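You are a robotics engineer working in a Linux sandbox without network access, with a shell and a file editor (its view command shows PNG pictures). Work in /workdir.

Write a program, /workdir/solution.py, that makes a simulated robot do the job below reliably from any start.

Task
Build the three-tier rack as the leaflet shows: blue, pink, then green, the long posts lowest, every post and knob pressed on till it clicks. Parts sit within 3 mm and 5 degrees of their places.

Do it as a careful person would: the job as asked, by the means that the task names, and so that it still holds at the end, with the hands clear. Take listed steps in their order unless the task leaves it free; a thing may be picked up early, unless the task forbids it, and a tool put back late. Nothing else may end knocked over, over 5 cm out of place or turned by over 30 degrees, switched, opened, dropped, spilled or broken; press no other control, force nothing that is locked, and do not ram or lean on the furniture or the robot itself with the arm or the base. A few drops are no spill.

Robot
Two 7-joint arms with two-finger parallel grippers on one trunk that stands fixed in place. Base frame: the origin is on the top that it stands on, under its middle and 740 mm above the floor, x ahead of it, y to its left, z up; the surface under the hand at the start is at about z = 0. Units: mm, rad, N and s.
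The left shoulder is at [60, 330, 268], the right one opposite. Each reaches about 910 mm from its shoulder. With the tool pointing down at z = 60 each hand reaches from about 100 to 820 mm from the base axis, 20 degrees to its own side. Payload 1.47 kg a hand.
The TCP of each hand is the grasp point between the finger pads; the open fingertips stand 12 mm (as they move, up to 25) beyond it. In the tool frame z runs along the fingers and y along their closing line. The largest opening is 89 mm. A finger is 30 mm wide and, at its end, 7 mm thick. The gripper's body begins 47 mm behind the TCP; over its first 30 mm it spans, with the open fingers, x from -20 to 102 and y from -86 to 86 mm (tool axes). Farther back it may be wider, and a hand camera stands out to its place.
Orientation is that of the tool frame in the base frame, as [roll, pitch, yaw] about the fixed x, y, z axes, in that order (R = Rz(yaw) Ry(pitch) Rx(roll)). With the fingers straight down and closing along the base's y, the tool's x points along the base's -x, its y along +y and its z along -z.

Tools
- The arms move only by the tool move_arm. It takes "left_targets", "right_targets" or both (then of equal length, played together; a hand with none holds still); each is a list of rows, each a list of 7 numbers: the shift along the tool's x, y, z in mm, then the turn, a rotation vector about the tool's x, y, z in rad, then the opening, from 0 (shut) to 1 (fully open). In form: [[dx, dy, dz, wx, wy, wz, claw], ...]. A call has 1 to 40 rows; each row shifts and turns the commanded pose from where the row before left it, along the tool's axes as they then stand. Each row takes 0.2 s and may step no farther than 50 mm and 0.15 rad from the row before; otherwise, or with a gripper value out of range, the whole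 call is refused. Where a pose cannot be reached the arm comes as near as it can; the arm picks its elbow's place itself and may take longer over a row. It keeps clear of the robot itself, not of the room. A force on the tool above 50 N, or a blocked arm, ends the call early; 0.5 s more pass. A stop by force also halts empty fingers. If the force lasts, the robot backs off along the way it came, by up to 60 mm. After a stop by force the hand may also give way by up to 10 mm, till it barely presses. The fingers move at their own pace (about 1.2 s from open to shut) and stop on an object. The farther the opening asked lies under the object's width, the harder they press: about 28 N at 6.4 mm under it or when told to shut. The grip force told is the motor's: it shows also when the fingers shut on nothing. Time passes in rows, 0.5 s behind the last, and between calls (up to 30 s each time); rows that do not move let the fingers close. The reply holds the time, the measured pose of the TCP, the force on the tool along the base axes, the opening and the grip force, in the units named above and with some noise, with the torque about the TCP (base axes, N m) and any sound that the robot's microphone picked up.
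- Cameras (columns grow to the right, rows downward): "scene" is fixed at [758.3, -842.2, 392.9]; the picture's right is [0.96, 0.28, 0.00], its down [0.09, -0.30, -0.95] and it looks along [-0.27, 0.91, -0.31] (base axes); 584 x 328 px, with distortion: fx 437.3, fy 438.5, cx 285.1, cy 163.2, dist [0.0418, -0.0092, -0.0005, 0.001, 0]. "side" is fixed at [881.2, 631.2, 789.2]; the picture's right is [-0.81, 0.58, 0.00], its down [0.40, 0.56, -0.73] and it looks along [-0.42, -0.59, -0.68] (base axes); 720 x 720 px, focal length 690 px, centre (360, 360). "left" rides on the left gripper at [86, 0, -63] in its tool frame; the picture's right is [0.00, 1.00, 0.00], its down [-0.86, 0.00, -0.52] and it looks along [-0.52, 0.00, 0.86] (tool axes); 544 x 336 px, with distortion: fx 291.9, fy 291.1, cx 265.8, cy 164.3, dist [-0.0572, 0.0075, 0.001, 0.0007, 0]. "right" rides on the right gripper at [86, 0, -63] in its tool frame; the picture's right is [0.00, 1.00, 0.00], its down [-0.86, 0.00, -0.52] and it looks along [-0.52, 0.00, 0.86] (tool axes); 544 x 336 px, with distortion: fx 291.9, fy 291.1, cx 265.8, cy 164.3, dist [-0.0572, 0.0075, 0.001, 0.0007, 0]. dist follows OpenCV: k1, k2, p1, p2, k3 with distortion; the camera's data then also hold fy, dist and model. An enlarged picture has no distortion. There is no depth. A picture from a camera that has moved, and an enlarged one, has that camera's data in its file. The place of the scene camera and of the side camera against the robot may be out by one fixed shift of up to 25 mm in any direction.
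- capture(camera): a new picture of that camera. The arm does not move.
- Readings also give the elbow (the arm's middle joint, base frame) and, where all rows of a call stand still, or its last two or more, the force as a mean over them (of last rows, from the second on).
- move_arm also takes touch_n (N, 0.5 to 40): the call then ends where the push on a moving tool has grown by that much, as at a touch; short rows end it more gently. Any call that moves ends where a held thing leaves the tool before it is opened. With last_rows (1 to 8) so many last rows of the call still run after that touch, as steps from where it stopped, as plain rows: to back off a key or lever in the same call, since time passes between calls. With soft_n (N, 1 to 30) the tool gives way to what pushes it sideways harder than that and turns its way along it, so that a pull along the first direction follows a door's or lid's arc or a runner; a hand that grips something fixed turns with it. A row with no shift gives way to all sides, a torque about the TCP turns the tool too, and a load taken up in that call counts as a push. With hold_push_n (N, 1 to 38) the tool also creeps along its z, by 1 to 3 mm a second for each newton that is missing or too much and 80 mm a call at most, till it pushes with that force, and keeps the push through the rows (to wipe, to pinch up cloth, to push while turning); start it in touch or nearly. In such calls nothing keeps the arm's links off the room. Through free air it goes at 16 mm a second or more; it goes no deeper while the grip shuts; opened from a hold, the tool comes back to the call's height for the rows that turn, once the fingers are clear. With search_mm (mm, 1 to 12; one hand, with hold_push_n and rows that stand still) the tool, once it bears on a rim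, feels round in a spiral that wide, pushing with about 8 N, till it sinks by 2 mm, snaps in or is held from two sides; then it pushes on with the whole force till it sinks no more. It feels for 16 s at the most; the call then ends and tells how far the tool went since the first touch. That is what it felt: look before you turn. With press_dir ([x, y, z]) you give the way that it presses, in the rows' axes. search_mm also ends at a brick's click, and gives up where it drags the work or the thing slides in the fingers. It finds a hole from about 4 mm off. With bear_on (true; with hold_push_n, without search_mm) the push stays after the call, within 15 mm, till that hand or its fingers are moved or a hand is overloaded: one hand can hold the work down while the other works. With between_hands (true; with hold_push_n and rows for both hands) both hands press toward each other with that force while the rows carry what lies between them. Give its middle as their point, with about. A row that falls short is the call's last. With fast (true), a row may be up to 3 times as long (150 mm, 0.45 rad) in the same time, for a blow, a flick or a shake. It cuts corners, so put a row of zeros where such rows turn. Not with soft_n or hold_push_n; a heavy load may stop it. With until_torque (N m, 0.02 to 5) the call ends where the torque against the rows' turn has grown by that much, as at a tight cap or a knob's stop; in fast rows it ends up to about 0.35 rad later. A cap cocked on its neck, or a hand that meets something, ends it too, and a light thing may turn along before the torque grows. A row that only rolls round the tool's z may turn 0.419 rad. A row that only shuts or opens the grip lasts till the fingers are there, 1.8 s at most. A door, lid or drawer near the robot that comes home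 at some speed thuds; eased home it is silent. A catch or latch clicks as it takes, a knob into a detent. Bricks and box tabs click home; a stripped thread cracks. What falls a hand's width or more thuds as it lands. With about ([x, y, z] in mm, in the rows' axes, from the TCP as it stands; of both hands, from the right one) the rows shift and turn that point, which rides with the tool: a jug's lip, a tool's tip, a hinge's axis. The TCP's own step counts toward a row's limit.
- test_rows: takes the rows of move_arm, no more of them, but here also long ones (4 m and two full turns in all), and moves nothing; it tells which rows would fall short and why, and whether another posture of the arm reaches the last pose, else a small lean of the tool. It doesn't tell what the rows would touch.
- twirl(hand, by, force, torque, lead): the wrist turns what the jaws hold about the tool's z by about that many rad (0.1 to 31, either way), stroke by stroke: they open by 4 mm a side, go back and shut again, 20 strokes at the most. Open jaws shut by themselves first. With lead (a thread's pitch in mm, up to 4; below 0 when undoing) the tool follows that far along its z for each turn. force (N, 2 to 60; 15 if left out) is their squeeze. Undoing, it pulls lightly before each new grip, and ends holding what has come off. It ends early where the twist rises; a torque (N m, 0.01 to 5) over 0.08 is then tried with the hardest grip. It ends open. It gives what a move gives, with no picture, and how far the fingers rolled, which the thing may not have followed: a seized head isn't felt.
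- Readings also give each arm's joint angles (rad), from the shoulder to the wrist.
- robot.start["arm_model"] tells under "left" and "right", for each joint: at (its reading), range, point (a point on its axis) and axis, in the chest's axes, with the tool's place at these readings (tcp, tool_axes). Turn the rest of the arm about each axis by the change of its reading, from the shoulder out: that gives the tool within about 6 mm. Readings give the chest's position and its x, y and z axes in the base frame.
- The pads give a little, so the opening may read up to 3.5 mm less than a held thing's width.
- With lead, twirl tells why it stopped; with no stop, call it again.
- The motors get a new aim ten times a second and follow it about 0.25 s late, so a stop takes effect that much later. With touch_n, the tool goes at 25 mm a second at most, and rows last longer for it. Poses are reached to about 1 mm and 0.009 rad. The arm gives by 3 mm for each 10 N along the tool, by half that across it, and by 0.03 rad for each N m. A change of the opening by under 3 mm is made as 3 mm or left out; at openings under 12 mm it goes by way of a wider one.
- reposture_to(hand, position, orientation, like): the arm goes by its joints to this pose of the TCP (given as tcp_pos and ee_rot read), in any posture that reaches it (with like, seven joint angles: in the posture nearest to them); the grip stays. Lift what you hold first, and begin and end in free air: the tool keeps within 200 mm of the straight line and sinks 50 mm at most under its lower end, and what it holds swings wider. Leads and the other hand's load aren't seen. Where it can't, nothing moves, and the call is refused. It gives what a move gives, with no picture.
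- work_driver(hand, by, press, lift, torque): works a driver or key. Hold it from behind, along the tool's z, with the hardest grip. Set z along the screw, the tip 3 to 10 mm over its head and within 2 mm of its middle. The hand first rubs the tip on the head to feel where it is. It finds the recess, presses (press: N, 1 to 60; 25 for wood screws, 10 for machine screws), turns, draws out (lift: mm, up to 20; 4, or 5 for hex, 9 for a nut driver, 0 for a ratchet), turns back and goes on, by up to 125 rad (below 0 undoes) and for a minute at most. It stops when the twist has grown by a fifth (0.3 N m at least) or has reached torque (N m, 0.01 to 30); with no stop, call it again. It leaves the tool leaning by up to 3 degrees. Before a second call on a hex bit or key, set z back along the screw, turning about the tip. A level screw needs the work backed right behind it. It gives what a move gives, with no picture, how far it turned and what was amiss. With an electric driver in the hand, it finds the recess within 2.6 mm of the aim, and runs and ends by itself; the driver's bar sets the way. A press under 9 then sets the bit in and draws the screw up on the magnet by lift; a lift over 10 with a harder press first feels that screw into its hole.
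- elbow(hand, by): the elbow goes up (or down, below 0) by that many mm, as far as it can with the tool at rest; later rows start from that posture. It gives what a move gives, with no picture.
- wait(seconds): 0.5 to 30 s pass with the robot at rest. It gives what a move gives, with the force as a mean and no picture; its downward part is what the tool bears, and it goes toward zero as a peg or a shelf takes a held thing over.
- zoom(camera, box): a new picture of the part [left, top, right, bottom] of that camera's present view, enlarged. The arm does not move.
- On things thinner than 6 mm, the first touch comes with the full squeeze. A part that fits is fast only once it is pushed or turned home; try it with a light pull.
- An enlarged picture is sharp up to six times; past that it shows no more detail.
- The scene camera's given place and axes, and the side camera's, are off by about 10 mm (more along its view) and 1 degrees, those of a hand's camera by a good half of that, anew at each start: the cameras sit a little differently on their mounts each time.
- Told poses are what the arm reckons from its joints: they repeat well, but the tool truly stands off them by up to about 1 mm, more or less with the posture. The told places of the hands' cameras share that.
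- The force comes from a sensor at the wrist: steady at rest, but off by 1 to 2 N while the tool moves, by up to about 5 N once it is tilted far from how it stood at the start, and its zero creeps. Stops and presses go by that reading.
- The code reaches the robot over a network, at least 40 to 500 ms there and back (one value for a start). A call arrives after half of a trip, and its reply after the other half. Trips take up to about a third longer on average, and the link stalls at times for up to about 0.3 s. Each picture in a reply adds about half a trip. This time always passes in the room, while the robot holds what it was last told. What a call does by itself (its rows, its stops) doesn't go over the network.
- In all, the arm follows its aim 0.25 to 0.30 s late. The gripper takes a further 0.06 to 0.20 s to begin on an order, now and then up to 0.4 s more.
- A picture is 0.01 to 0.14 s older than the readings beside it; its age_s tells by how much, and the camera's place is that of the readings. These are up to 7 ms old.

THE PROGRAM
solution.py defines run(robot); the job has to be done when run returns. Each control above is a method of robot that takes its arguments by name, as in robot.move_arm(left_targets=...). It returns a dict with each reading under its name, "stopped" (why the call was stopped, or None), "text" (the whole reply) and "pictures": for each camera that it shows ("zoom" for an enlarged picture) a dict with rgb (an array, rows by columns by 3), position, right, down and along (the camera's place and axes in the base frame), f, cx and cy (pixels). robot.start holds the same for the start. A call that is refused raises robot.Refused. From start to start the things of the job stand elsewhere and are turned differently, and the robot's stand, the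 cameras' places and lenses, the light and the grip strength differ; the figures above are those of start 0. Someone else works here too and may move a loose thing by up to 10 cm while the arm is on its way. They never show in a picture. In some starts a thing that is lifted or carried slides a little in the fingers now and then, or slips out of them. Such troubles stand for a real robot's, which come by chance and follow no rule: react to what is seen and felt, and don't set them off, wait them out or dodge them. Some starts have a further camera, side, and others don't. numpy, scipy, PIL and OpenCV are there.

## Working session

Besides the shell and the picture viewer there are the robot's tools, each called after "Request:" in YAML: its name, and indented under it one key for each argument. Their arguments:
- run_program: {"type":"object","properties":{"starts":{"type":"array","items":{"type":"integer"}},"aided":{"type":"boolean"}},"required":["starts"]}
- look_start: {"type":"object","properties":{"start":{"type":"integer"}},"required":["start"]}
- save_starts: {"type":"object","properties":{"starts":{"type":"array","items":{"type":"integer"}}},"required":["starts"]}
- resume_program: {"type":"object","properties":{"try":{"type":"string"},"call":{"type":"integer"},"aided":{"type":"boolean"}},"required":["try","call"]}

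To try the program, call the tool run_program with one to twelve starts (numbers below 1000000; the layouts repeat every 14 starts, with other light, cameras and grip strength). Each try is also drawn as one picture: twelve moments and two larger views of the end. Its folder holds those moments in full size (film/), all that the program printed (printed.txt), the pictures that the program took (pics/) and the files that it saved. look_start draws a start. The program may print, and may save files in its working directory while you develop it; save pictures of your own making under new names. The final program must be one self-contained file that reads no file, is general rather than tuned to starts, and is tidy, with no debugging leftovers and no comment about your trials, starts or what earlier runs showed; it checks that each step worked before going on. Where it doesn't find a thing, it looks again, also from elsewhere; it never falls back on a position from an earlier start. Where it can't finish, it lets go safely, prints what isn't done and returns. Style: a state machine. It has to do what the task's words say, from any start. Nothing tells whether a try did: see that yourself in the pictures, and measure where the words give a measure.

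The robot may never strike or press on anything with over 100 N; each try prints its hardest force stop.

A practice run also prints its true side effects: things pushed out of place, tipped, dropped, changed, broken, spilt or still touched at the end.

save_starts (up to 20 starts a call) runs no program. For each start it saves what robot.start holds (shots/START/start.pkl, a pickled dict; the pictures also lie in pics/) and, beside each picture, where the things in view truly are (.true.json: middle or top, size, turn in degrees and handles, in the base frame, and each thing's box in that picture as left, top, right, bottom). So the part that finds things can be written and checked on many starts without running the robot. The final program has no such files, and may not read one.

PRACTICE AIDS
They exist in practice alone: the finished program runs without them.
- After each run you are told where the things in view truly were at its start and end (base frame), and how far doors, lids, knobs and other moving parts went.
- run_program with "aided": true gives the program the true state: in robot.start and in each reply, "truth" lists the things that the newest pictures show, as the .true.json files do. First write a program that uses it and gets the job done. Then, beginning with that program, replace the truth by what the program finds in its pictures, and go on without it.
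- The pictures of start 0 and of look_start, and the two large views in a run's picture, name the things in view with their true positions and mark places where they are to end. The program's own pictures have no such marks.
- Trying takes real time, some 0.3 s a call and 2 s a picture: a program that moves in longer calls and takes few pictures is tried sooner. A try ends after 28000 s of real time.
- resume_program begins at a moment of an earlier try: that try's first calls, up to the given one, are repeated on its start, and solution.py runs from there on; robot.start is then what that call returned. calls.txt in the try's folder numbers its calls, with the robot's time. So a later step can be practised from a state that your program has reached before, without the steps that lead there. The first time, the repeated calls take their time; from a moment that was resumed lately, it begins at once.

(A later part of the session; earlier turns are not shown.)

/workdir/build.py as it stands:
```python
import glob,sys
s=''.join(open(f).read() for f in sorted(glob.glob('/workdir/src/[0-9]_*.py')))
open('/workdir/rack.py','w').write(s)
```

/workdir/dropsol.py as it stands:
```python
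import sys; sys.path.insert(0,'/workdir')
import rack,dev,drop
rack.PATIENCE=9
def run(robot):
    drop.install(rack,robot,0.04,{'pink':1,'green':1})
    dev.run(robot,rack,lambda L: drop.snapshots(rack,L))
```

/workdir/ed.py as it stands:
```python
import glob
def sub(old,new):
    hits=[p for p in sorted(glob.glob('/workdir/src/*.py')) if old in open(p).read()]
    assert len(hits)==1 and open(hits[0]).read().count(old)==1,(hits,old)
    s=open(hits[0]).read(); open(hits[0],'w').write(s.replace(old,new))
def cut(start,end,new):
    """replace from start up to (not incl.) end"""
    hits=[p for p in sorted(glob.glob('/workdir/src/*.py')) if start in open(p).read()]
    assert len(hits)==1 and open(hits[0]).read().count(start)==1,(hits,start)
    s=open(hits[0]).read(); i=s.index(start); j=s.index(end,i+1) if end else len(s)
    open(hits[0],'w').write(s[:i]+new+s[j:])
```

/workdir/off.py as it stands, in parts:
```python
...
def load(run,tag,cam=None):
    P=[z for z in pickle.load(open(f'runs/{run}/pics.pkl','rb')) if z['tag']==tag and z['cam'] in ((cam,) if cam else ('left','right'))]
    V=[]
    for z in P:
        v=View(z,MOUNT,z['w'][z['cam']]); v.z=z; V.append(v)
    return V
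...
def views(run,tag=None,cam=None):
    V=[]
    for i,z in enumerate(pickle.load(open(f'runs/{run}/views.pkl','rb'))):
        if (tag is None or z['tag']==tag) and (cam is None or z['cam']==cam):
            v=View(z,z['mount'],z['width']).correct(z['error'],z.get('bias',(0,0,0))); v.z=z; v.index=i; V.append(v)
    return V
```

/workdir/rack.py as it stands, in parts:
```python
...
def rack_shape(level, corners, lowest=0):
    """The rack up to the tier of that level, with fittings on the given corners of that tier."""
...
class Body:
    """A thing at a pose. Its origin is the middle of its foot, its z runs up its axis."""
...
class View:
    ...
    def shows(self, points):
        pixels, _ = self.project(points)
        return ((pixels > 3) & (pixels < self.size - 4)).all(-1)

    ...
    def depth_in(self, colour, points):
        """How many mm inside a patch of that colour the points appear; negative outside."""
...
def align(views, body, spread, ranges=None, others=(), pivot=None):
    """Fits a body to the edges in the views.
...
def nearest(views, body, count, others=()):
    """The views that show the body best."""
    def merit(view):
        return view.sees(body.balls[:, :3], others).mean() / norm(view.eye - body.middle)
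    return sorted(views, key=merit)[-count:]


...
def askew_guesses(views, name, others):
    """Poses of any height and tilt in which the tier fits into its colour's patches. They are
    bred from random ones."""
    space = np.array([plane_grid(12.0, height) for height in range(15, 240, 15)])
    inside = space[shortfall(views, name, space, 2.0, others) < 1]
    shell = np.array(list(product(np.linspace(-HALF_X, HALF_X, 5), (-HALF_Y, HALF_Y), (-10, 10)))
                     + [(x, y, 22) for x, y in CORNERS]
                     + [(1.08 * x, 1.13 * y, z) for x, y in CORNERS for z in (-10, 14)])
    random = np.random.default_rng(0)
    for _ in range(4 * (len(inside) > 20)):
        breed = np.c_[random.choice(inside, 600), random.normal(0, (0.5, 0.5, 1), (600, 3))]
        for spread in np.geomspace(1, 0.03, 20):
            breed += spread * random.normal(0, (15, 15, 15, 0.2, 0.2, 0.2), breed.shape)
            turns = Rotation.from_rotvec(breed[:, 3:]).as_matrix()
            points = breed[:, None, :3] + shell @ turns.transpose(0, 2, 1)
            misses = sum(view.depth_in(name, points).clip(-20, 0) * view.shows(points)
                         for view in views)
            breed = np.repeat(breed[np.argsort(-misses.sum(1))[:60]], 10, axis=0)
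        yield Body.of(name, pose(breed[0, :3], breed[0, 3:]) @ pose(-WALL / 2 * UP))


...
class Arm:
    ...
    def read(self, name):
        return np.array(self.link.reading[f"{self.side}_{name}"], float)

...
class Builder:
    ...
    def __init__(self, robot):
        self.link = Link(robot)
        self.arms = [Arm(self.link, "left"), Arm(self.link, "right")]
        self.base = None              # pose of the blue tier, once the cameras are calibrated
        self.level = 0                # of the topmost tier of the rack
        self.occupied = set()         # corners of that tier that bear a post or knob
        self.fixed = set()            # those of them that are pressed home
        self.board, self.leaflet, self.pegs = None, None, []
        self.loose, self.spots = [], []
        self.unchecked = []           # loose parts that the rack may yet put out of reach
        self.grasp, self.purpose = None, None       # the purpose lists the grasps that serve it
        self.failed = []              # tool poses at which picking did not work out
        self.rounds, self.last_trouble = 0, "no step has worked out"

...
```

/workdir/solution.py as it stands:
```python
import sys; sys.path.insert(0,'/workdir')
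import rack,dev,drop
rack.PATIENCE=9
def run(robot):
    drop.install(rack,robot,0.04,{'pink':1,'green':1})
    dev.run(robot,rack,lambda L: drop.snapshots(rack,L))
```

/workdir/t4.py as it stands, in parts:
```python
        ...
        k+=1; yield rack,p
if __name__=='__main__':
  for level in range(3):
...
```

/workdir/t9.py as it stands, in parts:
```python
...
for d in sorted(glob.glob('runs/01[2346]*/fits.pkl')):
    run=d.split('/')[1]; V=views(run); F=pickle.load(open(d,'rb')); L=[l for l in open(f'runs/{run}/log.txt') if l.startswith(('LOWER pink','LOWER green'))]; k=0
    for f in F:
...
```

```bash
cd /workdir; python3 story.py 019 "pink|green" | sed -E 's/[lr]:fitt\([sk] [^)]*\) ok ?//g' | cut -c1-250; for f in runs/019*/log.txt; do grep -B2 "let go" $f | grep -v "^--\|TROUBLE" | awk 'NR%2==1' | grep -o "\[[^]]*\]" | awk 'NR%4==1' | tr '\n' ' '; done; echo; python3 lg.py 019_120 1 12 0 | cut -c1-200
```

```text
## 019_start116
!!the green slipped out (let go for practice) 
  @357 g[346 -353 29] r:fitt(g 346 -353 m18.0 p-0.00) ok r:fitt(k 409 -154 m10.6 p-0.18) !!the right hand did not get hold of the knob 
  @502  
## 019_start117
!!the green slipped out (let go for practice) 
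  @372 g[406 -365 30] r:fitt(g 406 -365 m17.3 p-0.00) ok 
## 019_start118
!!the pink slipped out (let go for practice) 
  @166 p[379 261 29] g[432 -296 29] l:fitt(p 379 261 m17.5 p0.00) rim ok r:fitt(g 432 -296 m17.7 p-0.00) !!the green slipped out (let go for practice) 
  @397 g[401 -297 29] r:fitt(g 401 -297 m17.7 p-0.00) ok 
## 019_start119
!!the pink slipped out (let go for practice) 
  @151 p[413 43 135] g[376 -254 30] l:fitt(p 413 43 m17.7 p0.00) ok r:fitt(g 376 -254 m16.6 p-0.00) ok 
## 019_start120
!!the pink slipped out (let go for practice) 
  @175 g[364 -405 29] !!no pink is to be seen 
  @213 p[386 110 75][-0.3 0.7 0.6] g[364 -405 29] l:fitt(p 391 97 m16.5 p-0.00) ok l:fitt(s 593 27 m17.5 p0.00) !!the short post is not where it was 
  @314 g[364 -405 29] l:movi(s 557 64 m1.2 p-0.35) r:movi(s 485 44 m-16.9 p0.85) r:fitt(s 549 -23 m13.0 p0.00) rim ok r:fitt(g 364 -405 m17.2 p-0.00) !!the green slipped out (let go for practice) 
  @493 g[353 -454 29] r:fitt(g 353 -454 m17.4 p-0.00) ok l:fitt(k 394 72 m3.4 p-0.35) rim ok
## 019_start121
!!the pink slipped out (let go for practice) 
  @160 p[314 376 31] g[361 -269 30] l:movi(s 409 216 m16.0 p0.00) l:fitt(p 314 376 m13.0 p-0.00) ok l:fitt(s 559 357 m14.2 p0.00) !!the short post is not where it was 
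  @305 g[361 -269 29] l:movi(s 623 345 m16.3 p0.00) l:fitt(s 531 225 m15.2 p0.00) rim ok r:fitt(g 361 -269 m17.8 p-0.00) !!the green slipped out (let go for practice) 
  @441 g[357 -268 29] r:fitt(g 357 -268 m17.8 p-0.00) rim rim ok 
[291.1, -338.6, 80.6] [377.1, -383.0, 281.4] [329.4, 277.4, 79.4] [382.3, -293.6, 281.2] [467.1, 42.7, 172.4] [427.1, 26.4, 202.0] [377.6, -391.1, 258.8] [297.7, 324.1, 82.1] [303.7, -266.1, 80.5] 
--- runs/019_start120
 t353.9 r move 18 [471.3 -470.4 320.7] [-3.13 -0.00 0.0] F [0.4 0.1 0.0] w 88.8 0.1 
 fit45 find_tier<find_loose_tier pink [46 52 45] s 0.23 foot [420.96 -69.35 101.37] d [10.68 -12.27 -6.63] turn [-0.61 -0.5 6.39] axis [-0.93 1.02 99.99]
 fit46 find_tier<find_loose_tier pink [51 52 53] s 0.00 foot [251.51 75.95 233.92] d [0. 0. 0.] turn [-0. -0. -0.] axis [-63.18 7.31 77.16]
 fit47 find_tier<find_loose_tier pink [51 52 53] s 0.00 foot [293.84 81.81 257.32] d [0. 0. 0.] turn [-0. 0. 0.] axis [-76.4 15.98 62.51]
 fit48 find_tier<find_loose_tier pink [51 52 53] s 0.00 foot [282.35 91.77 237.67] d [0. 0. 0.] turn [-0. 0. -0.] axis [-67.8 17.17 71.48]
 fit49 find_tier<find_loose_tier pink [52 53 46] s 0.00 foot [325.94 66.69 283.53] d [0. 0. 0.] turn [-0. -0. 0.] axis [-61.96 -8.49 78.03]
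 fit50 find_tier<find_loose_tier green [49 47 48] s 0.86 foot [363.55 -404.91 11.91] d [1.55 -0.91 -0.09] turn [-0.22 0.21 1.54] axis [0.37 0.38 100.]
 fit51 find_tier<take_stock blue [46 52 45] s 0.66 foot [409.55 -56.3 11.63] d [-0.73 0.78 -0.37] turn [0.04 0.56 0.02] axis [0.98 -0.07 100.]
 fit52 find_tier<take_stock blue [53 52 45] s 0.74 foot [409.87 -56.26 12.2] d [-0.13 3.74 0.2] turn [0.11 -0.01 2.71] axis [-0.01 -0.19 100.]
 fit53 find_tier<take_stock blue [48 50 47] s 0.15 foot [231.96 -586.13 8.86] d [-14.04 5.87 -3.14] turn [0.87 1.16 -4.93] axis [1.95 -1.61 99.97]
stock 0 {0 1 2 3} {0 1 2 3} [('green' [364.0 -405.0 29.0] [0.0 0.0 1.0]) ('short post' [502.0 17.0 22.0] [0.5 -0.8 0.0]) ('short post' [579.0 154.0 22.0] [0.6 0.8 0.0]) ('short post' [561.0 -122.0 22.
SNAP 213 plan
!! TROUBLE no pink is to be seen
```

```bash
cd /workdir && cat > t15.py <<'EOF'
from off import *
import sys
for run,p in (('019_start121',(559,357)),('019_start120',(593,27)),('014_start89',(573,-69))):
    Z=pickle.load(open(f'runs/{run}/views.pkl','rb')); last=None; print(run)
    for i,z in enumerate(Z):
        T=sorted(tuple(t['centre'][:2]) for t in z['truth'] or [] if 'short' in t['name'] and norm(np.array(t['centre'][:2])-p)<115 and t['centre'][2]<30)
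        if T!=last and T: print('  ',i,z['tag'],T); last=T
EOF
python3 t15.py; grep -B4 "not where it was" runs/019_start12[01]/log.txt runs/014_start89/log.txt | grep " view" | cut -c1-60
```

```text
019_start121
   0 look_around [(535.0, 338.0)]
   69 examine [(596.0, 334.0)]
   85 examine [(586.0, 383.0)]
019_start120
   0 look_around [(523.0, 108.0), (575.0, 52.0)]
   21 examine [(522.0, 108.0), (574.0, 51.0)]
   22 examine [(574.0, 51.0)]
   40 look_around [(501.0, 19.0), (574.0, 51.0)]
   84 examine [(501.0, 19.0), (531.0, 80.0)]
   100 examine [(501.0, 19.0), (574.0, 34.0)]
   101 examine [(564.0, -48.0), (574.0, 34.0)]
   102 hand_over [(564.0, -48.0)]
014_start89
   0 look_around [(526.0, -127.0)]
   21 examine [(559.0, -98.0)]
runs/019_start120/log.txt- view 84 examine tool-read [ 0.07 
runs/019_start121/log.txt- view 69 examine tool-read [-0.18 
runs/014_start89/log.txt- view 46 examine tool-read [-0.03  
```

```bash
cd /workdir && cat > e_.py <<'EOF'
from ed import *
sub('''            misses = sum(view.depth_in(name, points).clip(-20, 0) * view.shows(points)
                         for view in views)
            breed = np.repeat(breed[np.argsort(-misses.sum(1))[:60]], 10, axis=0)
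''','''            shown = np.array([view.shows(points) for view in views])
            outside = np.clip([-view.depth_in(name, points) for view in views], 0, 20)
            misses = (20 + (outside * shown).sum(0)) / (1 + shown.sum(0))
            breed = np.repeat(breed[np.argsort(misses.sum(1))[:60]], 10, axis=0)
''')
EOF
python3 e_.py && python3 build.py && cat > t16.py <<'EOF'
from off import *
import drop,sys,re
def survey_views(run,call):
    L=open(f'runs/{run}/log.txt').read().split('\n'); i=L.index(f'SNAP {call} plan')
    j=max(k for k in range(i) if L[k].startswith('== SURVEY'))
    idx=[int(l.split()[1]) for l in L[j:i] if l.startswith(' view')]; V=views(run)
    return [V[k] for k in idx],drop.load(f'runs/{run}/snap/{call}_plan.pkl')
if __name__=='__main__':
  for run,call in (('019_start120',213),('019_start120',252),('019_start119',189)):
    import glob; call=min((int(p.split('/')[-1].split('_')[0]) for p in glob.glob(f'runs/{run}/snap/*plan*')),key=lambda c:abs(c-call))
    V,B=survey_views(run,call); others=[B['leaflet'],Body('rack',B['base'],rack_shape(B['level'],frozenset(B['occupied'])))]
    print([(t['centre'],t['tilt']) for v in V for t in v.z['truth'] if 'pink' in t['name']][-1]); t0=time.time()
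    for g in askew_guesses(V,'pink',others):
        b,s=align(nearest(V,g,3,others),g,(20,20,5,.1,.1,.2),{0:(16,2),1:(16,2),2:(6,6),5:(.125,.025)},others)
        print('  ',g.middle,g.axis,'->',b.middle,b.axis,'%.2f'%s,'%.0f s'%(time.time()-t0))
EOF
python3 t16.py
```

```text
([386.0, 111.0, 76.0], 52)
   [385.55 111.08  73.41] [-0.3   0.72  0.63] -> [385.69 109.92  75.42] [-0.28  0.73  0.63] 0.76 1 s
   [384.47 111.16  73.28] [-0.3   0.72  0.62] -> [385.69 109.93  75.4 ] [-0.28  0.73  0.63] 0.76 2 s
   [385.54 110.6   73.58] [-0.29  0.72  0.62] -> [385.69 109.93  75.41] [-0.28  0.73  0.63] 0.76 2 s
   [385.63 110.38  73.85] [-0.29  0.72  0.62] -> [385.69 109.93  75.41] [-0.28  0.73  0.63] 0.75 3 s
([386.0, 111.0, 76.0], 52)
   [385.   112.29  71.38] [-0.29  0.73  0.62] -> [385.67 110.23  75.22] [-0.28  0.72  0.63] 0.70 1 s
   [384.87 111.93  71.49] [-0.28  0.73  0.63] -> [385.66 110.23  75.25] [-0.28  0.72  0.63] 0.70 2 s
   [384.99 111.55  71.36] [-0.29  0.73  0.62] -> [385.66 110.23  75.23] [-0.28  0.72  0.63] 0.70 3 s
   [385.02 112.31  71.2 ] [-0.29  0.73  0.62] -> [385.7  110.15  75.05] [-0.29  0.73  0.63] 0.71 3 s
([413.0, 43.0, 136.0], 0)
   [412.35  42.69 132.64] [-0.02 -0.03  1.  ] -> [412.85  43.34 134.94] [0. 0. 1.] 0.90 1 s
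   [412.21  42.73 131.46] [-0.03 -0.04  1.  ] -> [412.85  43.35 134.77] [0. 0. 1.] 0.83 2 s
   [411.3   41.19 122.61] [ 0.79 -0.47 -0.39] -> [423.05  38.86 116.42] [ 0.85 -0.36 -0.39] 0.28 2 s
   [412.04  42.43 132.46] [-0.02 -0.03  1.  ] -> [412.85  43.34 134.92] [0. 0. 1.] 0.90 3 s
```

```bash
cd /workdir && sed -i "s/0.04,{'pink':1,'green':1}/0.02,{'long post':2,'short post':3}/; s/PATIENCE=9/PATIENCE=14/" dropsol.py && cp dropsol.py solution.py; cat solution.py
```

```text
import sys; sys.path.insert(0,'/workdir')
import rack,dev,drop
rack.PATIENCE=14
def run(robot):
    drop.install(rack,robot,0.02,{'long post':2,'short post':3})
    dev.run(robot,rack,lambda L: drop.snapshots(rack,L))
```

Request:
run_program:
  starts: [122,123,124,125,126,127]
  aided: true

```text
start 122: the program ran to its end; ended at 1152 s after 613 calls; force stops 0; side effects: none; picture: runs/020_start122/film.png
truly, at the start (base frame, mm): pink rack tier middle [341.0, 303.0, 30.0], turned -3.0 degrees; green rack tier middle [345.0, -300.0, 30.0], turned 178.0 degrees; long post middle [560.0, -155.0, 52.0], turned -90.0 degrees; long post middle [530.0, -215.0, 52.0], turned -90.0 degrees; long post middle [560.0, -275.0, 52.0], turned -90.0 degrees; long post middle [530.0, -335.0, 52.0], turned -90.0 degrees; short post middle [587.0, 287.0, 22.0], turned -130.0 degrees; short post middle [372.0, 186.0, 22.0], turned 102.0 degrees; short post middle [527.0, 263.0, 22.0], turned 117.0 degrees; short post middle [544.0, 145.0, 21.0], turned -172.0 degrees; rack knob middle [531.0, 49.0, 23.0], turned 2.0 degrees; rack knob middle [583.0, -81.0, 23.0], turned 127.0 degrees; rack knob middle [447.0, 163.0, 23.0], turned -87.0 degrees; rack knob middle [527.0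, -66.0, 23.0], turned 80.0 degrees; blue rack tier middle [410.0, -5.0, 30.0], turned 90.0 degrees; three-tier rack leaflet middle [175.0, -5.0, 133.0], turned 90.0 degrees
truly, at the end (base frame, mm): pink rack tier middle [409.0, -5.0, 126.0], turned 90.0 degrees; green rack tier middle [410.0, -5.0, 202.0], turned 90.0 degrees; long post middle [466.0, -98.0, 78.0], turned -91.0 degrees; long post middle [352.0, -97.0, 78.0], turned -91.0 degrees; long post middle [467.0, 86.0, 78.0], turned -133.0 degrees; long post middle [353.0, 87.0, 78.0], turned -90.0 degrees; short post middle [466.0, -98.0, 164.0], turned 177.0 degrees; short post middle [353.0, 87.0, 164.0], turned 177.0 degrees; short post middle [352.0, -97.0, 164.0], turned -142.0 degrees; short post middle [467.0, 86.0, 164.0], turned 155.0 degrees; rack knob middle [353.0, 88.0, 221.0], turned -43.0 degrees; rack knob middle [352.0, -96.0, 221.0], turned 126.0 degrees; rack knob middle [467.0, 87.0, 221.0], turned 93.0 degrees; rack knob middle [466.0, -97.0, 221.0], turned 125.0 degrees; blue t-shirt middle [235.0, -599.0, 28.0], its own corners (two of the hem, then the upper outer ends) [[298.0, -617.0, 2.0], [269.0, -530.0, 2.0], [239.0, -503.0, 1.0], [279.0, -681.0, 1.0]], the middle of its top edge [135.0, -578.0, 2.0], 20% lying open
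FIT_PART: the long post slipped out (let go for practice)
HAND_OVER: the short post slipped out (let go for practice)
HAND_OVER: the short post slipped out (let go for practice)
HAND_OVER: the short post slipped out (let go for practice)
The rack is built.
real 1995 s, 148 views

start 123: the program ran to its end; ended at 1524 s after 738 calls; force stops 1, the hardest at 50 N; side effects: none; picture: runs/020_start123/film.png
truly, at the start (base frame, mm): pink rack tier middle [338.0, 260.0, 30.0], turned -175.0 degrees; green rack tier middle [360.0, -400.0, 30.0], turned 122.0 degrees; long post middle [560.0, -205.0, 52.0], turned -90.0 degrees; long post middle [530.0, -265.0, 52.0], turned -90.0 degrees; long post middle [560.0, -325.0, 52.0], turned -90.0 degrees; long post middle [530.0, -385.0, 52.0], turned -90.0 degrees; short post middle [514.0, -131.0, 22.0], turned 134.0 degrees; short post middle [430.0, 98.0, 22.0], turned 78.0 degrees; short post middle [485.0, 274.0, 22.0], turned -21.0 degrees; short post middle [539.0, 108.0, 22.0], turned -111.0 degrees; rack knob middle [560.0, -163.0, 23.0], turned 46.0 degrees; rack knob middle [571.0, -11.0, 23.0], turned 6.0 degrees; rack knob middle [494.0, 100.0, 23.0], turned -135.0 degrees; rack knob middle [514.0, -51.0, 23.0], turned 23.0 degrees; blue rack tier middle [410.0, -55.0, 30.0], turned 90.0 degrees; black kit board middle [460.0, -55.0, 11.0], turned 90.0 degrees
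truly, at the end (base frame, mm): pink rack tier middle [410.0, -58.0, 126.0], turned -90.0 degrees; green rack tier middle [410.0, -58.0, 202.0], turned -90.0 degrees; long post middle [353.0, -149.0, 78.0], turned -91.0 degrees; long post middle [467.0, -149.0, 78.0], turned -98.0 degrees; long post middle [353.0, 35.0, 78.0], turned -100.0 degrees; long post middle [467.0, 35.0, 78.0], turned -92.0 degrees; short post middle [467.0, 34.0, 164.0], turned -175.0 degrees; short post middle [353.0, 34.0, 164.0], turned 64.0 degrees; short post middle [467.0, -150.0, 164.0], turned 177.0 degrees; short post middle [353.0, -150.0, 164.0], turned -173.0 degrees; rack knob middle [467.0, -150.0, 221.0], turned 60.0 degrees; rack knob middle [353.0, -150.0, 221.0], turned -1.0 degrees; rack knob middle [353.0, 34.0, 221.0], turned -136.0 degrees; rack knob middle [467.0, 34.0, 221.0], turned 66.0 degrees; blue t-shirt middle [235.0, -649.0, 28.0], its own corners (two of the hem, then the upper outer ends) [[298.0, -667.0, 2.0], [269.0, -580.0, 2.0], [239.0, -553.0, 1.0], [279.0, -731.0, 1.0]], the middle of its top edge [135.0, -628.0, 2.0], 20% lying open
SET_ASIDE: the short post slipped out (let go for practice)
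FIT_PART: the long post slipped out (let go for practice)
FIT_PART: the long post slipped out (let go for practice)
PICK: the right arm was stopped: stopped in row 4 (right hand): the force on the tool passed its limit at 50 N (the readings are from after the stop); the commanded pose is now the measured one
HAND_OVER: the short post slipped out (let go for practice)
HAND_OVER: the short post slipped out (let go for practice)
The rack is built.
real 2516 s, 180 views

start 124: the program ran to its end; ended at 1639 s after 898 calls; force stops 0; side effects: none; picture: runs/020_start124/film.png
truly, at the start (base frame, mm): pink rack tier middle [390.0, 325.0, 30.0], turned 90.0 degrees; green rack tier middle [361.0, -329.0, 30.0], turned -8.0 degrees; long post middle [560.0, -105.0, 52.0], turned -90.0 degrees; long post middle [530.0, -165.0, 52.0], turned -90.0 degrees; long post middle [560.0, -225.0, 52.0], turned -90.0 degrees; long post middle [530.0, -285.0, 52.0], turned -90.0 degrees; short post middle [525.0, 153.0, 22.0], turned 129.0 degrees; short post middle [495.0, 238.0, 22.0], turned 43.0 degrees; short post middle [523.0, 317.0, 22.0], turned -21.0 degrees; short post middle [509.0, 109.0, 22.0], turned -102.0 degrees; rack knob middle [551.0, 49.0, 23.0], turned -93.0 degrees; rack knob middle [520.0, -107.0, 23.0], turned 74.0 degrees; rack knob middle [528.0, -67.0, 23.0], turned -72.0 degrees; rack knob middle [359.0, 194.0, 23.0], turned -151.0 degrees; three-tier rack leaflet middle [161.0, -20.0, 133.0], turned 90.0 degrees; blue rack tier middle [410.0, 45.0, 30.0], turned 90.0 degrees
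truly, at the end (base frame, mm): pink rack tier middle [411.0, 46.0, 126.0], turned -90.0 degrees; green rack tier middle [411.0, 47.0, 202.0], turned -89.0 degrees; long post middle [468.0, 139.0, 78.0], turned -177.0 degrees; long post middle [354.0, -46.0, 78.0], turned -91.0 degrees; long post middle [468.0, -45.0, 78.0], turned -90.0 degrees; long post middle [354.0, 138.0, 78.0], turned -129.0 degrees; short post middle [469.0, -45.0, 164.0], turned -65.0 degrees; short post middle [467.0, 139.0, 164.0], turned 153.0 degrees; short post middle [355.0, -46.0, 164.0], turned 175.0 degrees; short post middle [353.0, 138.0, 164.0], turned 176.0 degrees; rack knob middle [353.0, 138.0, 221.0], turned -107.0 degrees; rack knob middle [355.0, -46.0, 221.0], turned 59.0 degrees; rack knob middle [469.0, -45.0, 221.0], turned 18.0 degrees; rack knob middle [467.0, 139.0, 221.0], turned 74.0 degrees; blue t-shirt middle [235.0, -549.0, 28.0], its own corners (two of the hem, then the upper outer ends) [[298.0, -567.0, 2.0], [269.0, -480.0, 2.0], [239.0, -453.0, 1.0], [279.0, -631.0, 1.0]], the middle of its top edge [135.0, -528.0, 2.0], 20% lying open
FIT_PART: the long post slipped out (let go for practice)
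FIT_PART: the long post slipped out (let go for practice)
PLAN: no long post is to be seen
PLAN: no long post is to be seen
PICK: the left hand did not get hold of the pink
HAND_OVER: the short post slipped out (let go for practice)
FIT_PART: the short post slipped out (let go for practice)
HAND_OVER: the short post slipped out (let go for practice)
The rack is built.
real 2645 s, 220 views

start 125: the program ran to its end; ended at 1120 s after 695 calls; force stops 0; side effects: tiers short3 on the floor; picture: runs/020_start125/film.png
truly, at the start (base frame, mm): pink rack tier middle [390.0, 225.0, 30.0], turned 90.0 degrees; green rack tier middle [336.0, -401.0, 30.0], turned -72.0 degrees; long post middle [560.0, -205.0, 52.0], turned -90.0 degrees; long post middle [530.0, -265.0, 52.0], turned -90.0 degrees; long post middle [560.0, -325.0, 52.0], turned -90.0 degrees; long post middle [530.0, -385.0, 52.0], turned -90.0 degrees; short post middle [445.0, 73.0, 22.0], turned -81.0 degrees; short post middle [489.0, 197.0, 21.0], turned -143.0 degrees; short post middle [559.0, -60.0, 22.0], turned -76.0 degrees; short post middle [604.0, 82.0, 22.0], turned 146.0 degrees; rack knob middle [563.0, -125.0, 23.0], turned -62.0 degrees; rack knob middle [530.0, 45.0, 23.0], turned -126.0 degrees; rack knob middle [477.0, -203.0, 23.0], turned 170.0 degrees; rack knob middle [592.0, 153.0, 23.0], turned 125.0 degrees; three-tier rack leaflet middle [160.0, -26.0, 133.0], turned 90.0 degrees; blue rack tier middle [410.0, -55.0, 30.0], turned 90.0 degrees
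truly, at the end (base frame, mm): pink rack tier middle [409.0, -55.0, 126.0], turned -90.0 degrees; green rack tier middle [336.0, -401.0, 30.0], turned -72.0 degrees; long post middle [466.0, 37.0, 78.0], turned -33.0 degrees; long post middle [467.0, -147.0, 78.0], turned -90.0 degrees; long post middle [352.0, 36.0, 78.0], turned -90.0 degrees; long post middle [353.0, -148.0, 78.0], turned -91.0 degrees; short post middle [466.0, -147.0, 164.0], turned 176.0 degrees; short post middle [352.0, -147.0, 164.0], turned 152.0 degrees; short post middle [352.0, 37.0, 164.0], turned 174.0 degrees; short post middle [593.0, -263.0, -730.0], turned -72.0 degrees; rack knob middle [563.0, -125.0, 23.0], turned -62.0 degrees; rack knob middle [530.0, 45.0, 23.0], turned -126.0 degrees; rack knob middle [477.0, -203.0, 23.0], turned 170.0 degrees; rack knob middle [592.0, 153.0, 23.0], turned 125.0 degrees; blue t-shirt middle [235.0, -649.0, 28.0], its own corners (two of the hem, then the upper outer ends) [[298.0, -667.0, 2.0], [269.0, -580.0, 2.0], [239.0, -553.0, 1.0], [279.0, -731.0, 1.0]], the middle of its top edge [135.0, -628.0, 2.0], 20% lying open
FIT_PART: the long post slipped out (let go for practice)
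PICK: the long post slipped out (let go for practice)
HAND_OVER: the short post slipped out (let go for practice)
PLAN: no short post is to be seen
PLAN: no short post is to be seen
PLAN: no short post is to be seen
PLAN: no short post is to be seen
PLAN: no short post is to be seen
PLAN: no short post is to be seen
PLAN: no short post is to be seen
Stopped: no short post is to be seen. Not done: 1 x short post, green tier, 4 x knob.
real 1746 s, 199 views

start 126: the program ran to its end; ended at 1233 s after 718 calls; force stops 0; side effects: none; picture: runs/020_start126/film.png
truly, at the start (base frame, mm): pink rack tier middle [366.0, 356.0, 30.0], turned -90.0 degrees; green rack tier middle [382.0, -291.0, 30.0], turned 105.0 degrees; long post middle [560.0, -105.0, 52.0], turned -90.0 degrees; long post middle [530.0, -165.0, 52.0], turned -90.0 degrees; long post middle [560.0, -225.0, 52.0], turned -90.0 degrees; long post middle [530.0, -285.0, 52.0], turned -90.0 degrees; short post middle [542.0, 166.0, 22.0], turned -17.0 degrees; short post middle [502.0, 13.0, 22.0], turned 93.0 degrees; short post middle [418.0, 189.0, 22.0], turned 139.0 degrees; short post middle [513.0, 116.0, 22.0], turned -175.0 degrees; rack knob middle [519.0, 75.0, 23.0], turned -141.0 degrees; rack knob middle [400.0, -91.0, 23.0], turned 73.0 degrees; rack knob middle [471.0, 194.0, 23.0], turned 82.0 degrees; rack knob middle [458.0, 236.0, 23.0], turned 70.0 degrees; blue rack tier middle [410.0, 45.0, 30.0], turned 90.0 degrees; black kit board middle [460.0, 45.0, 11.0], turned 90.0 degrees
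truly, at the end (base frame, mm): pink rack tier middle [410.0, 45.0, 126.0], turned 90.0 degrees; green rack tier middle [410.0, 45.0, 202.0], turned -90.0 degrees; long post middle [468.0, -47.0, 78.0], turned -94.0 degrees; long post middle [354.0, -47.0, 78.0], turned -94.0 degrees; long post middle [353.0, 137.0, 78.0], turned -91.0 degrees; long post middle [467.0, 137.0, 78.0], turned -91.0 degrees; short post middle [353.0, -47.0, 164.0], turned 172.0 degrees; short post middle [353.0, 137.0, 164.0], turned 153.0 degrees; short post middle [467.0, -47.0, 164.0], turned -4.0 degrees; short post middle [467.0, 137.0, 164.0], turned 173.0 degrees; rack knob middle [467.0, 137.0, 221.0], turned 145.0 degrees; rack knob middle [467.0, -47.0, 221.0], turned -137.0 degrees; rack knob middle [353.0, -47.0, 221.0], turned -23.0 degrees; rack knob middle [353.0, 137.0, 221.0], turned 40.0 degrees; blue t-shirt middle [235.0, -549.0, 28.0], its own corners (two of the hem, then the upper outer ends) [[298.0, -567.0, 2.0], [269.0, -480.0, 2.0], [239.0, -453.0, 1.0], [279.0, -631.0, 1.0]], the middle of its top edge [135.0, -528.0, 2.0], 20% lying open
FIT_PART: the long post slipped out (let go for practice)
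FIT_PART: the long post slipped out (let go for practice)
FIT_PART: the short post slipped out (let go for practice)
FIT_PART: the short post slipped out (let go for practice)
SET_ASIDE: the short post slipped out (let go for practice)
The rack is built.
real 2239 s, 165 views

start 127: the program ran to its end; ended at 1038 s after 624 calls; force stops 0; side effects: none; picture: runs/020_start127/film.png
truly, at the start (base frame, mm): pink rack tier middle [390.0, 225.0, 30.0], turned 90.0 degrees; green rack tier middle [342.0, -392.0, 30.0], turned 32.0 degrees; long post middle [560.0, -205.0, 52.0], turned -90.0 degrees; long post middle [530.0, -265.0, 52.0], turned -90.0 degrees; long post middle [560.0, -325.0, 52.0], turned -90.0 degrees; long post middle [530.0, -385.0, 52.0], turned -90.0 degrees; short post middle [597.0, 201.0, 22.0], turned -46.0 degrees; short post middle [512.0, 279.0, 22.0], turned 118.0 degrees; short post middle [571.0, 144.0, 22.0], turned -119.0 degrees; short post middle [439.0, 87.0, 22.0], turned -24.0 degrees; rack knob middle [518.0, -167.0, 23.0], turned 22.0 degrees; rack knob middle [593.0, -48.0, 23.0], turned -160.0 degrees; rack knob middle [531.0, -73.0, 23.0], turned 26.0 degrees; rack knob middle [518.0, 101.0, 23.0], turned 85.0 degrees; three-tier rack leaflet middle [175.0, -55.0, 133.0], turned 90.0 degrees; blue rack tier middle [410.0, -55.0, 30.0], turned 90.0 degrees
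truly, at the end (base frame, mm): pink rack tier middle [410.0, -56.0, 126.0], turned -90.0 degrees; green rack tier middle [410.0, -56.0, 202.0], turned -91.0 degrees; long post middle [352.0, -147.0, 78.0], turned -91.0 degrees; long post middle [354.0, 37.0, 78.0], turned -91.0 degrees; long post middle [466.0, -148.0, 78.0], turned -91.0 degrees; long post middle [468.0, 36.0, 78.0], turned -91.0 degrees; short post middle [466.0, -148.0, 164.0], turned 154.0 degrees; short post middle [354.0, 37.0, 164.0], turned 176.0 degrees; short post middle [352.0, -147.0, 164.0], turned 174.0 degrees; short post middle [468.0, 36.0, 164.0], turned -152.0 degrees; rack knob middle [468.0, 35.0, 221.0], turned 66.0 degrees; rack knob middle [352.0, -148.0, 221.0], turned -160.0 degrees; rack knob middle [466.0, -149.0, 221.0], turned 69.0 degrees; rack knob middle [354.0, 36.0, 221.0], turned -35.0 degrees; blue t-shirt middle [235.0, -649.0, 28.0], its own corners (two of the hem, then the upper outer ends) [[298.0, -667.0, 2.0], [269.0, -580.0, 2.0], [239.0, -553.0, 1.0], [279.0, -731.0, 1.0]], the middle of its top edge [135.0, -628.0, 2.0], 20% lying open
PICK: the short post slipped out (let go for practice)
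SET_ASIDE: the short post slipped out (let go for practice)
SET_ASIDE: the short post slipped out (let go for practice)
The rack is built.
real 1878 s, 140 views
```

```bash
cd /workdir; python3 lg.py 020_123 3 9 3 q | cut -c1-330; python3 story.py 020_123 long | head -8 | cut -c1-330
```

```text
--- runs/020_start123
 t565.5 r move 5 [353.1 35.3 166.3] [-3.13 -0.02 1.3] F [-0.5 -0.3 0.5] w 33.6 0.1 q [0.7 0.1 0.2 2.2 0.0 0.9 -0.4] e 558.0 
SNAP 271 plan
== PICK ('right' 'long post' ([531.08 -386.08 12.]) 'merit 18.0' 34.0 'fitting_grasps' 'pitch 0.00')
 t569.5 r move 15 [530.9 -384.8 139.4] [-3.14 0.0 1.31] F [0.1 -0.1 0.4] w 33.6 0.1 q [0.2 0.1 -0.3 2.2 0.1 0.9 -1.5] e 552.0 
 fit54 fit_part<examine long post [76] s 0.97 foot [531.08 -385.35 12.68] d [-0. 0.73 0.68] turn [-0.29 -0.03 -0.03] axis [-0.06 0.5 100.]
 t572.0 r move 3 [530.4 -384.2 121.0] [-3.14 0.0 1.31] F [-0.5 -0.1 0.2] w 33.6 0.1 q [0.2 0.2 -0.3 2.2 0.1 0.8 -1.5] e 549.0 
 t574.8 r feel 9 [531.0 -384.1 84.8] [-3.14 0.0 1.31] F [0.0 -0.1 0.3] w 33.6 0.2 q [0.2 0.2 -0.3 2.2 0.1 0.7 -1.5] e 541.0 
 t576.6 r grip 1 [531.1 -384.1 85.1] [3.14 0.0 1.31] F [0.2 -0.5 0.3] w 18.8 28.1 q [0.2 0.2 -0.3 2.2 0.1 0.7 -1.5] e 541.0 
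 t578.4 r move 5 [531.3 -384.0 106.6] [3.14 -0.00 1.31] F [-0.2 0.3 0.1] w 18.8 0.1 q [0.2 0.2 -0.3 2.2 0.1 0.8 -1.5] e 545.9 STOP4 the force on the tool passed its limit at 50 N (
!! TROUBLE the right arm was stopped: stopped in row 4 (right hand): the force on the tool passed its limit at 50 N (the readings are from after the stop); the commanded pose is now the measured one
SNAP 277 recover
== RECOVER 
 t579.9 r rest<free_hands<recover 0 [531.0 -383.9 105.7] [-3.14 0.0 1.31] F [-0.2 -0.1 0.3] w 18.8 27.9 q [0.2 0.2 -0.3 2.2 0.1 0.8 -1.5] e 545.9 {'stops so far': '1 the hardest at 50 N'}
## 020_start123
!!the long post slipped out (let go for practice) 
  @142 l[479 -171 54] l[561 -326 54] l[531 -386 54] r:fitt(l 479 -171 m18.0 p0.00) ok r:fitt(l 561 -326 m18.0 p0.00) !!the long post slipped out (let go for practice) 
  @211 l[561 -326 54] l[531 -386 54] r:fitt(l 561 -326 m18.0 p0.00) ok r:fitt(l 531 -386 m18.0 p0.00) !!the right arm was stopped: stopped in row 4 (rig 
  @277 l[491 -381 54] r:fitt(l 491 -381 m18.0 p0.00) ok l:fitt(p 339 260 m16.6 p-0.00) ok l:fitt(s 595 185 m17.4 p0.00) ok l:fitt(s 458 284 m17.1 p0.00) ok l:fitt(s 407 118 m14.9 p0.00) !!the short post slipped out (let go for practice) 
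  @448  l:fitt(s 431 112 m9.3 p0.00) !!the short post slipped out (let go for practice) 
  @492  l:fitt(s 453 213 m17.7 p0.00) ok r:fitt(s 534 -155 m0.5 p-0.18) ok r:fitt(g 360 -401 m17.2 p-0.00) ok r:fitt(k 572 -12 m18.0 p0.00) ok r:fitt(k 561 -164 m17.7 p0.00) ok l:fitt(k 496 100 m13.5 p0.18) ok r:fitt(k 515 -52 m8.5 p-0.35) ok
```

```bash
cd /workdir && python3 story.py 020_124 long | head -8 | cut -c1-260; python3 lg.py 020_125 2 7 0 | cut -c1-200
```

```text
## 020_start124
!!the long post slipped out (let go for practice) 
  @90 l[560 -105 54] l[560 -225 54] l[406 108 25][-1.0 -0.0 0.0] l:movi(l 448 108 m1.6 p0.00) r:fitt(l 560 -105 m18.0 p0.00) !!the long post slipped out (let go for practice) 
  @146 l[544 -6 22][-1.0 -0.0 0.0] l[560 -225 54] r:fitt(l 560 -225 m18.0 p0.00) ok r:fitt(l 586 -6 m16.7 p0.00) ok !!no long post is to be seen 
  @239  !!no long post is to be seen 
  @278 l[466 -7 40][0.0 -1.0 0.2] r:movi(l 464 34 m13.2 p0.00) r:fitt(l 585 -10 m16.7 p0.00) ok l:fitt(p 390 326 m17.7 p0.00) !!the left hand did not get hold of the pink 
  @361  l:fitt(p 348 338 m17.8 p-0.00) ok l:fitt(s 495 328 m17.1 p0.00) !!the short post slipped out (let go for practice) 
  @441  l:fitt(s 448 309 m17.7 p0.00) ok l:fitt(s 542 129 m17.0 p0.00) !!the short post slipped out (let go for practice) 
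--- runs/020_start125
 t456.0 l move 3 [584.9 55.7 77.6] [3.14 -0.00 -2.16] F [0.4 0.4 0.2] w 34.0 0.1 
 t458.4 l feel 9 [584.9 55.4 41.3] [3.14 -0.00 -2.16] F [0.4 0.4 0.2] w 34.0 0.1 
 t459.8 l grip 1 [584.8 55.4 41.3] [3.14 -0.00 -2.16] F [0.5 0.4 0.3] w 18.5 27.8 
 t461.5 l move 5 [584.6 55.3 77.4] [3.14 -0.00 -2.16] F [0.2 0.3 -0.1] w 18.5 27.5 
== HAND_OVER 
 t464.0 l move<follow 9 [555.8 92.8 105.8] [3.09 -0.17 -1.34] F [0.6 0.4 0.0] w 27.5 0.1 
 t465.2 l move<follow 1 [555.6 92.8 105.6] [3.09 -0.17 -1.34] F [0.6 0.4 -0.1] w 0.0 22.7 {'heard': 'thud thud'}
!! TROUBLE the short post slipped out (let go for practice)
```

```bash
cd /workdir && ls && wc -l src/*.py rack.py && cat build.py && cat ed.py
```

```text
__pycache__
build.py
chk.py
dev.py
devsol.py
drop.py
dropsol.py
e1.py
e10.py
e2.py
e3.py
e4.py
e5.py
e6.py
e7.py
e8.py
e9.py
e_.py
ed.py
fv.py
inhand.py
kin.py
lg.py
mont.py
off.py
old
pics
pk.py
rack.py
ressol.py
resume.txt
runs
shots
solution.py
src
start0
stock.py
story.py
sv.py
t1.py
t10.py
t11.py
t12.py
t13.py
t14.py
t15.py
t16.py
t2.py
t3.py
t4.py
t5.py
t6.py
t7.py
t8.py
t9.py
v
xlib.py
   320 src/1_geometry.py
   250 src/2_vision.py
   245 src/3_finding.py
   346 src/4_arms.py
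   218 src/5_planning.py
   532 src/6_machine.py
  1911 rack.py
  3822 total
import glob,sys
s=''.join(open(f).read() for f in sorted(glob.glob('/workdir/src/[0-9]_*.py')))
open('/workdir/rack.py','w').write(s)
import glob
def sub(old,new):
    hits=[p for p in sorted(glob.glob('/workdir/src/*.py')) if old in open(p).read()]
    assert len(hits)==1 and open(hits[0]).read().count(old)==1,(hits,old)
    s=open(hits[0]).read(); open(hits[0],'w').write(s.replace(old,new))
def cut(start,end,new):
    """replace from start up to (not incl.) end"""
    hits=[p for p in sorted(glob.glob('/workdir/src/*.py')) if start in open(p).read()]
    assert len(hits)==1 and open(hits[0]).read().count(start)==1,(hits,start)
    s=open(hits[0]).read(); i=s.index(start); j=s.index(end,i+1) if end else len(s)
    open(hits[0],'w').write(s[:i]+new+s[j:])
```

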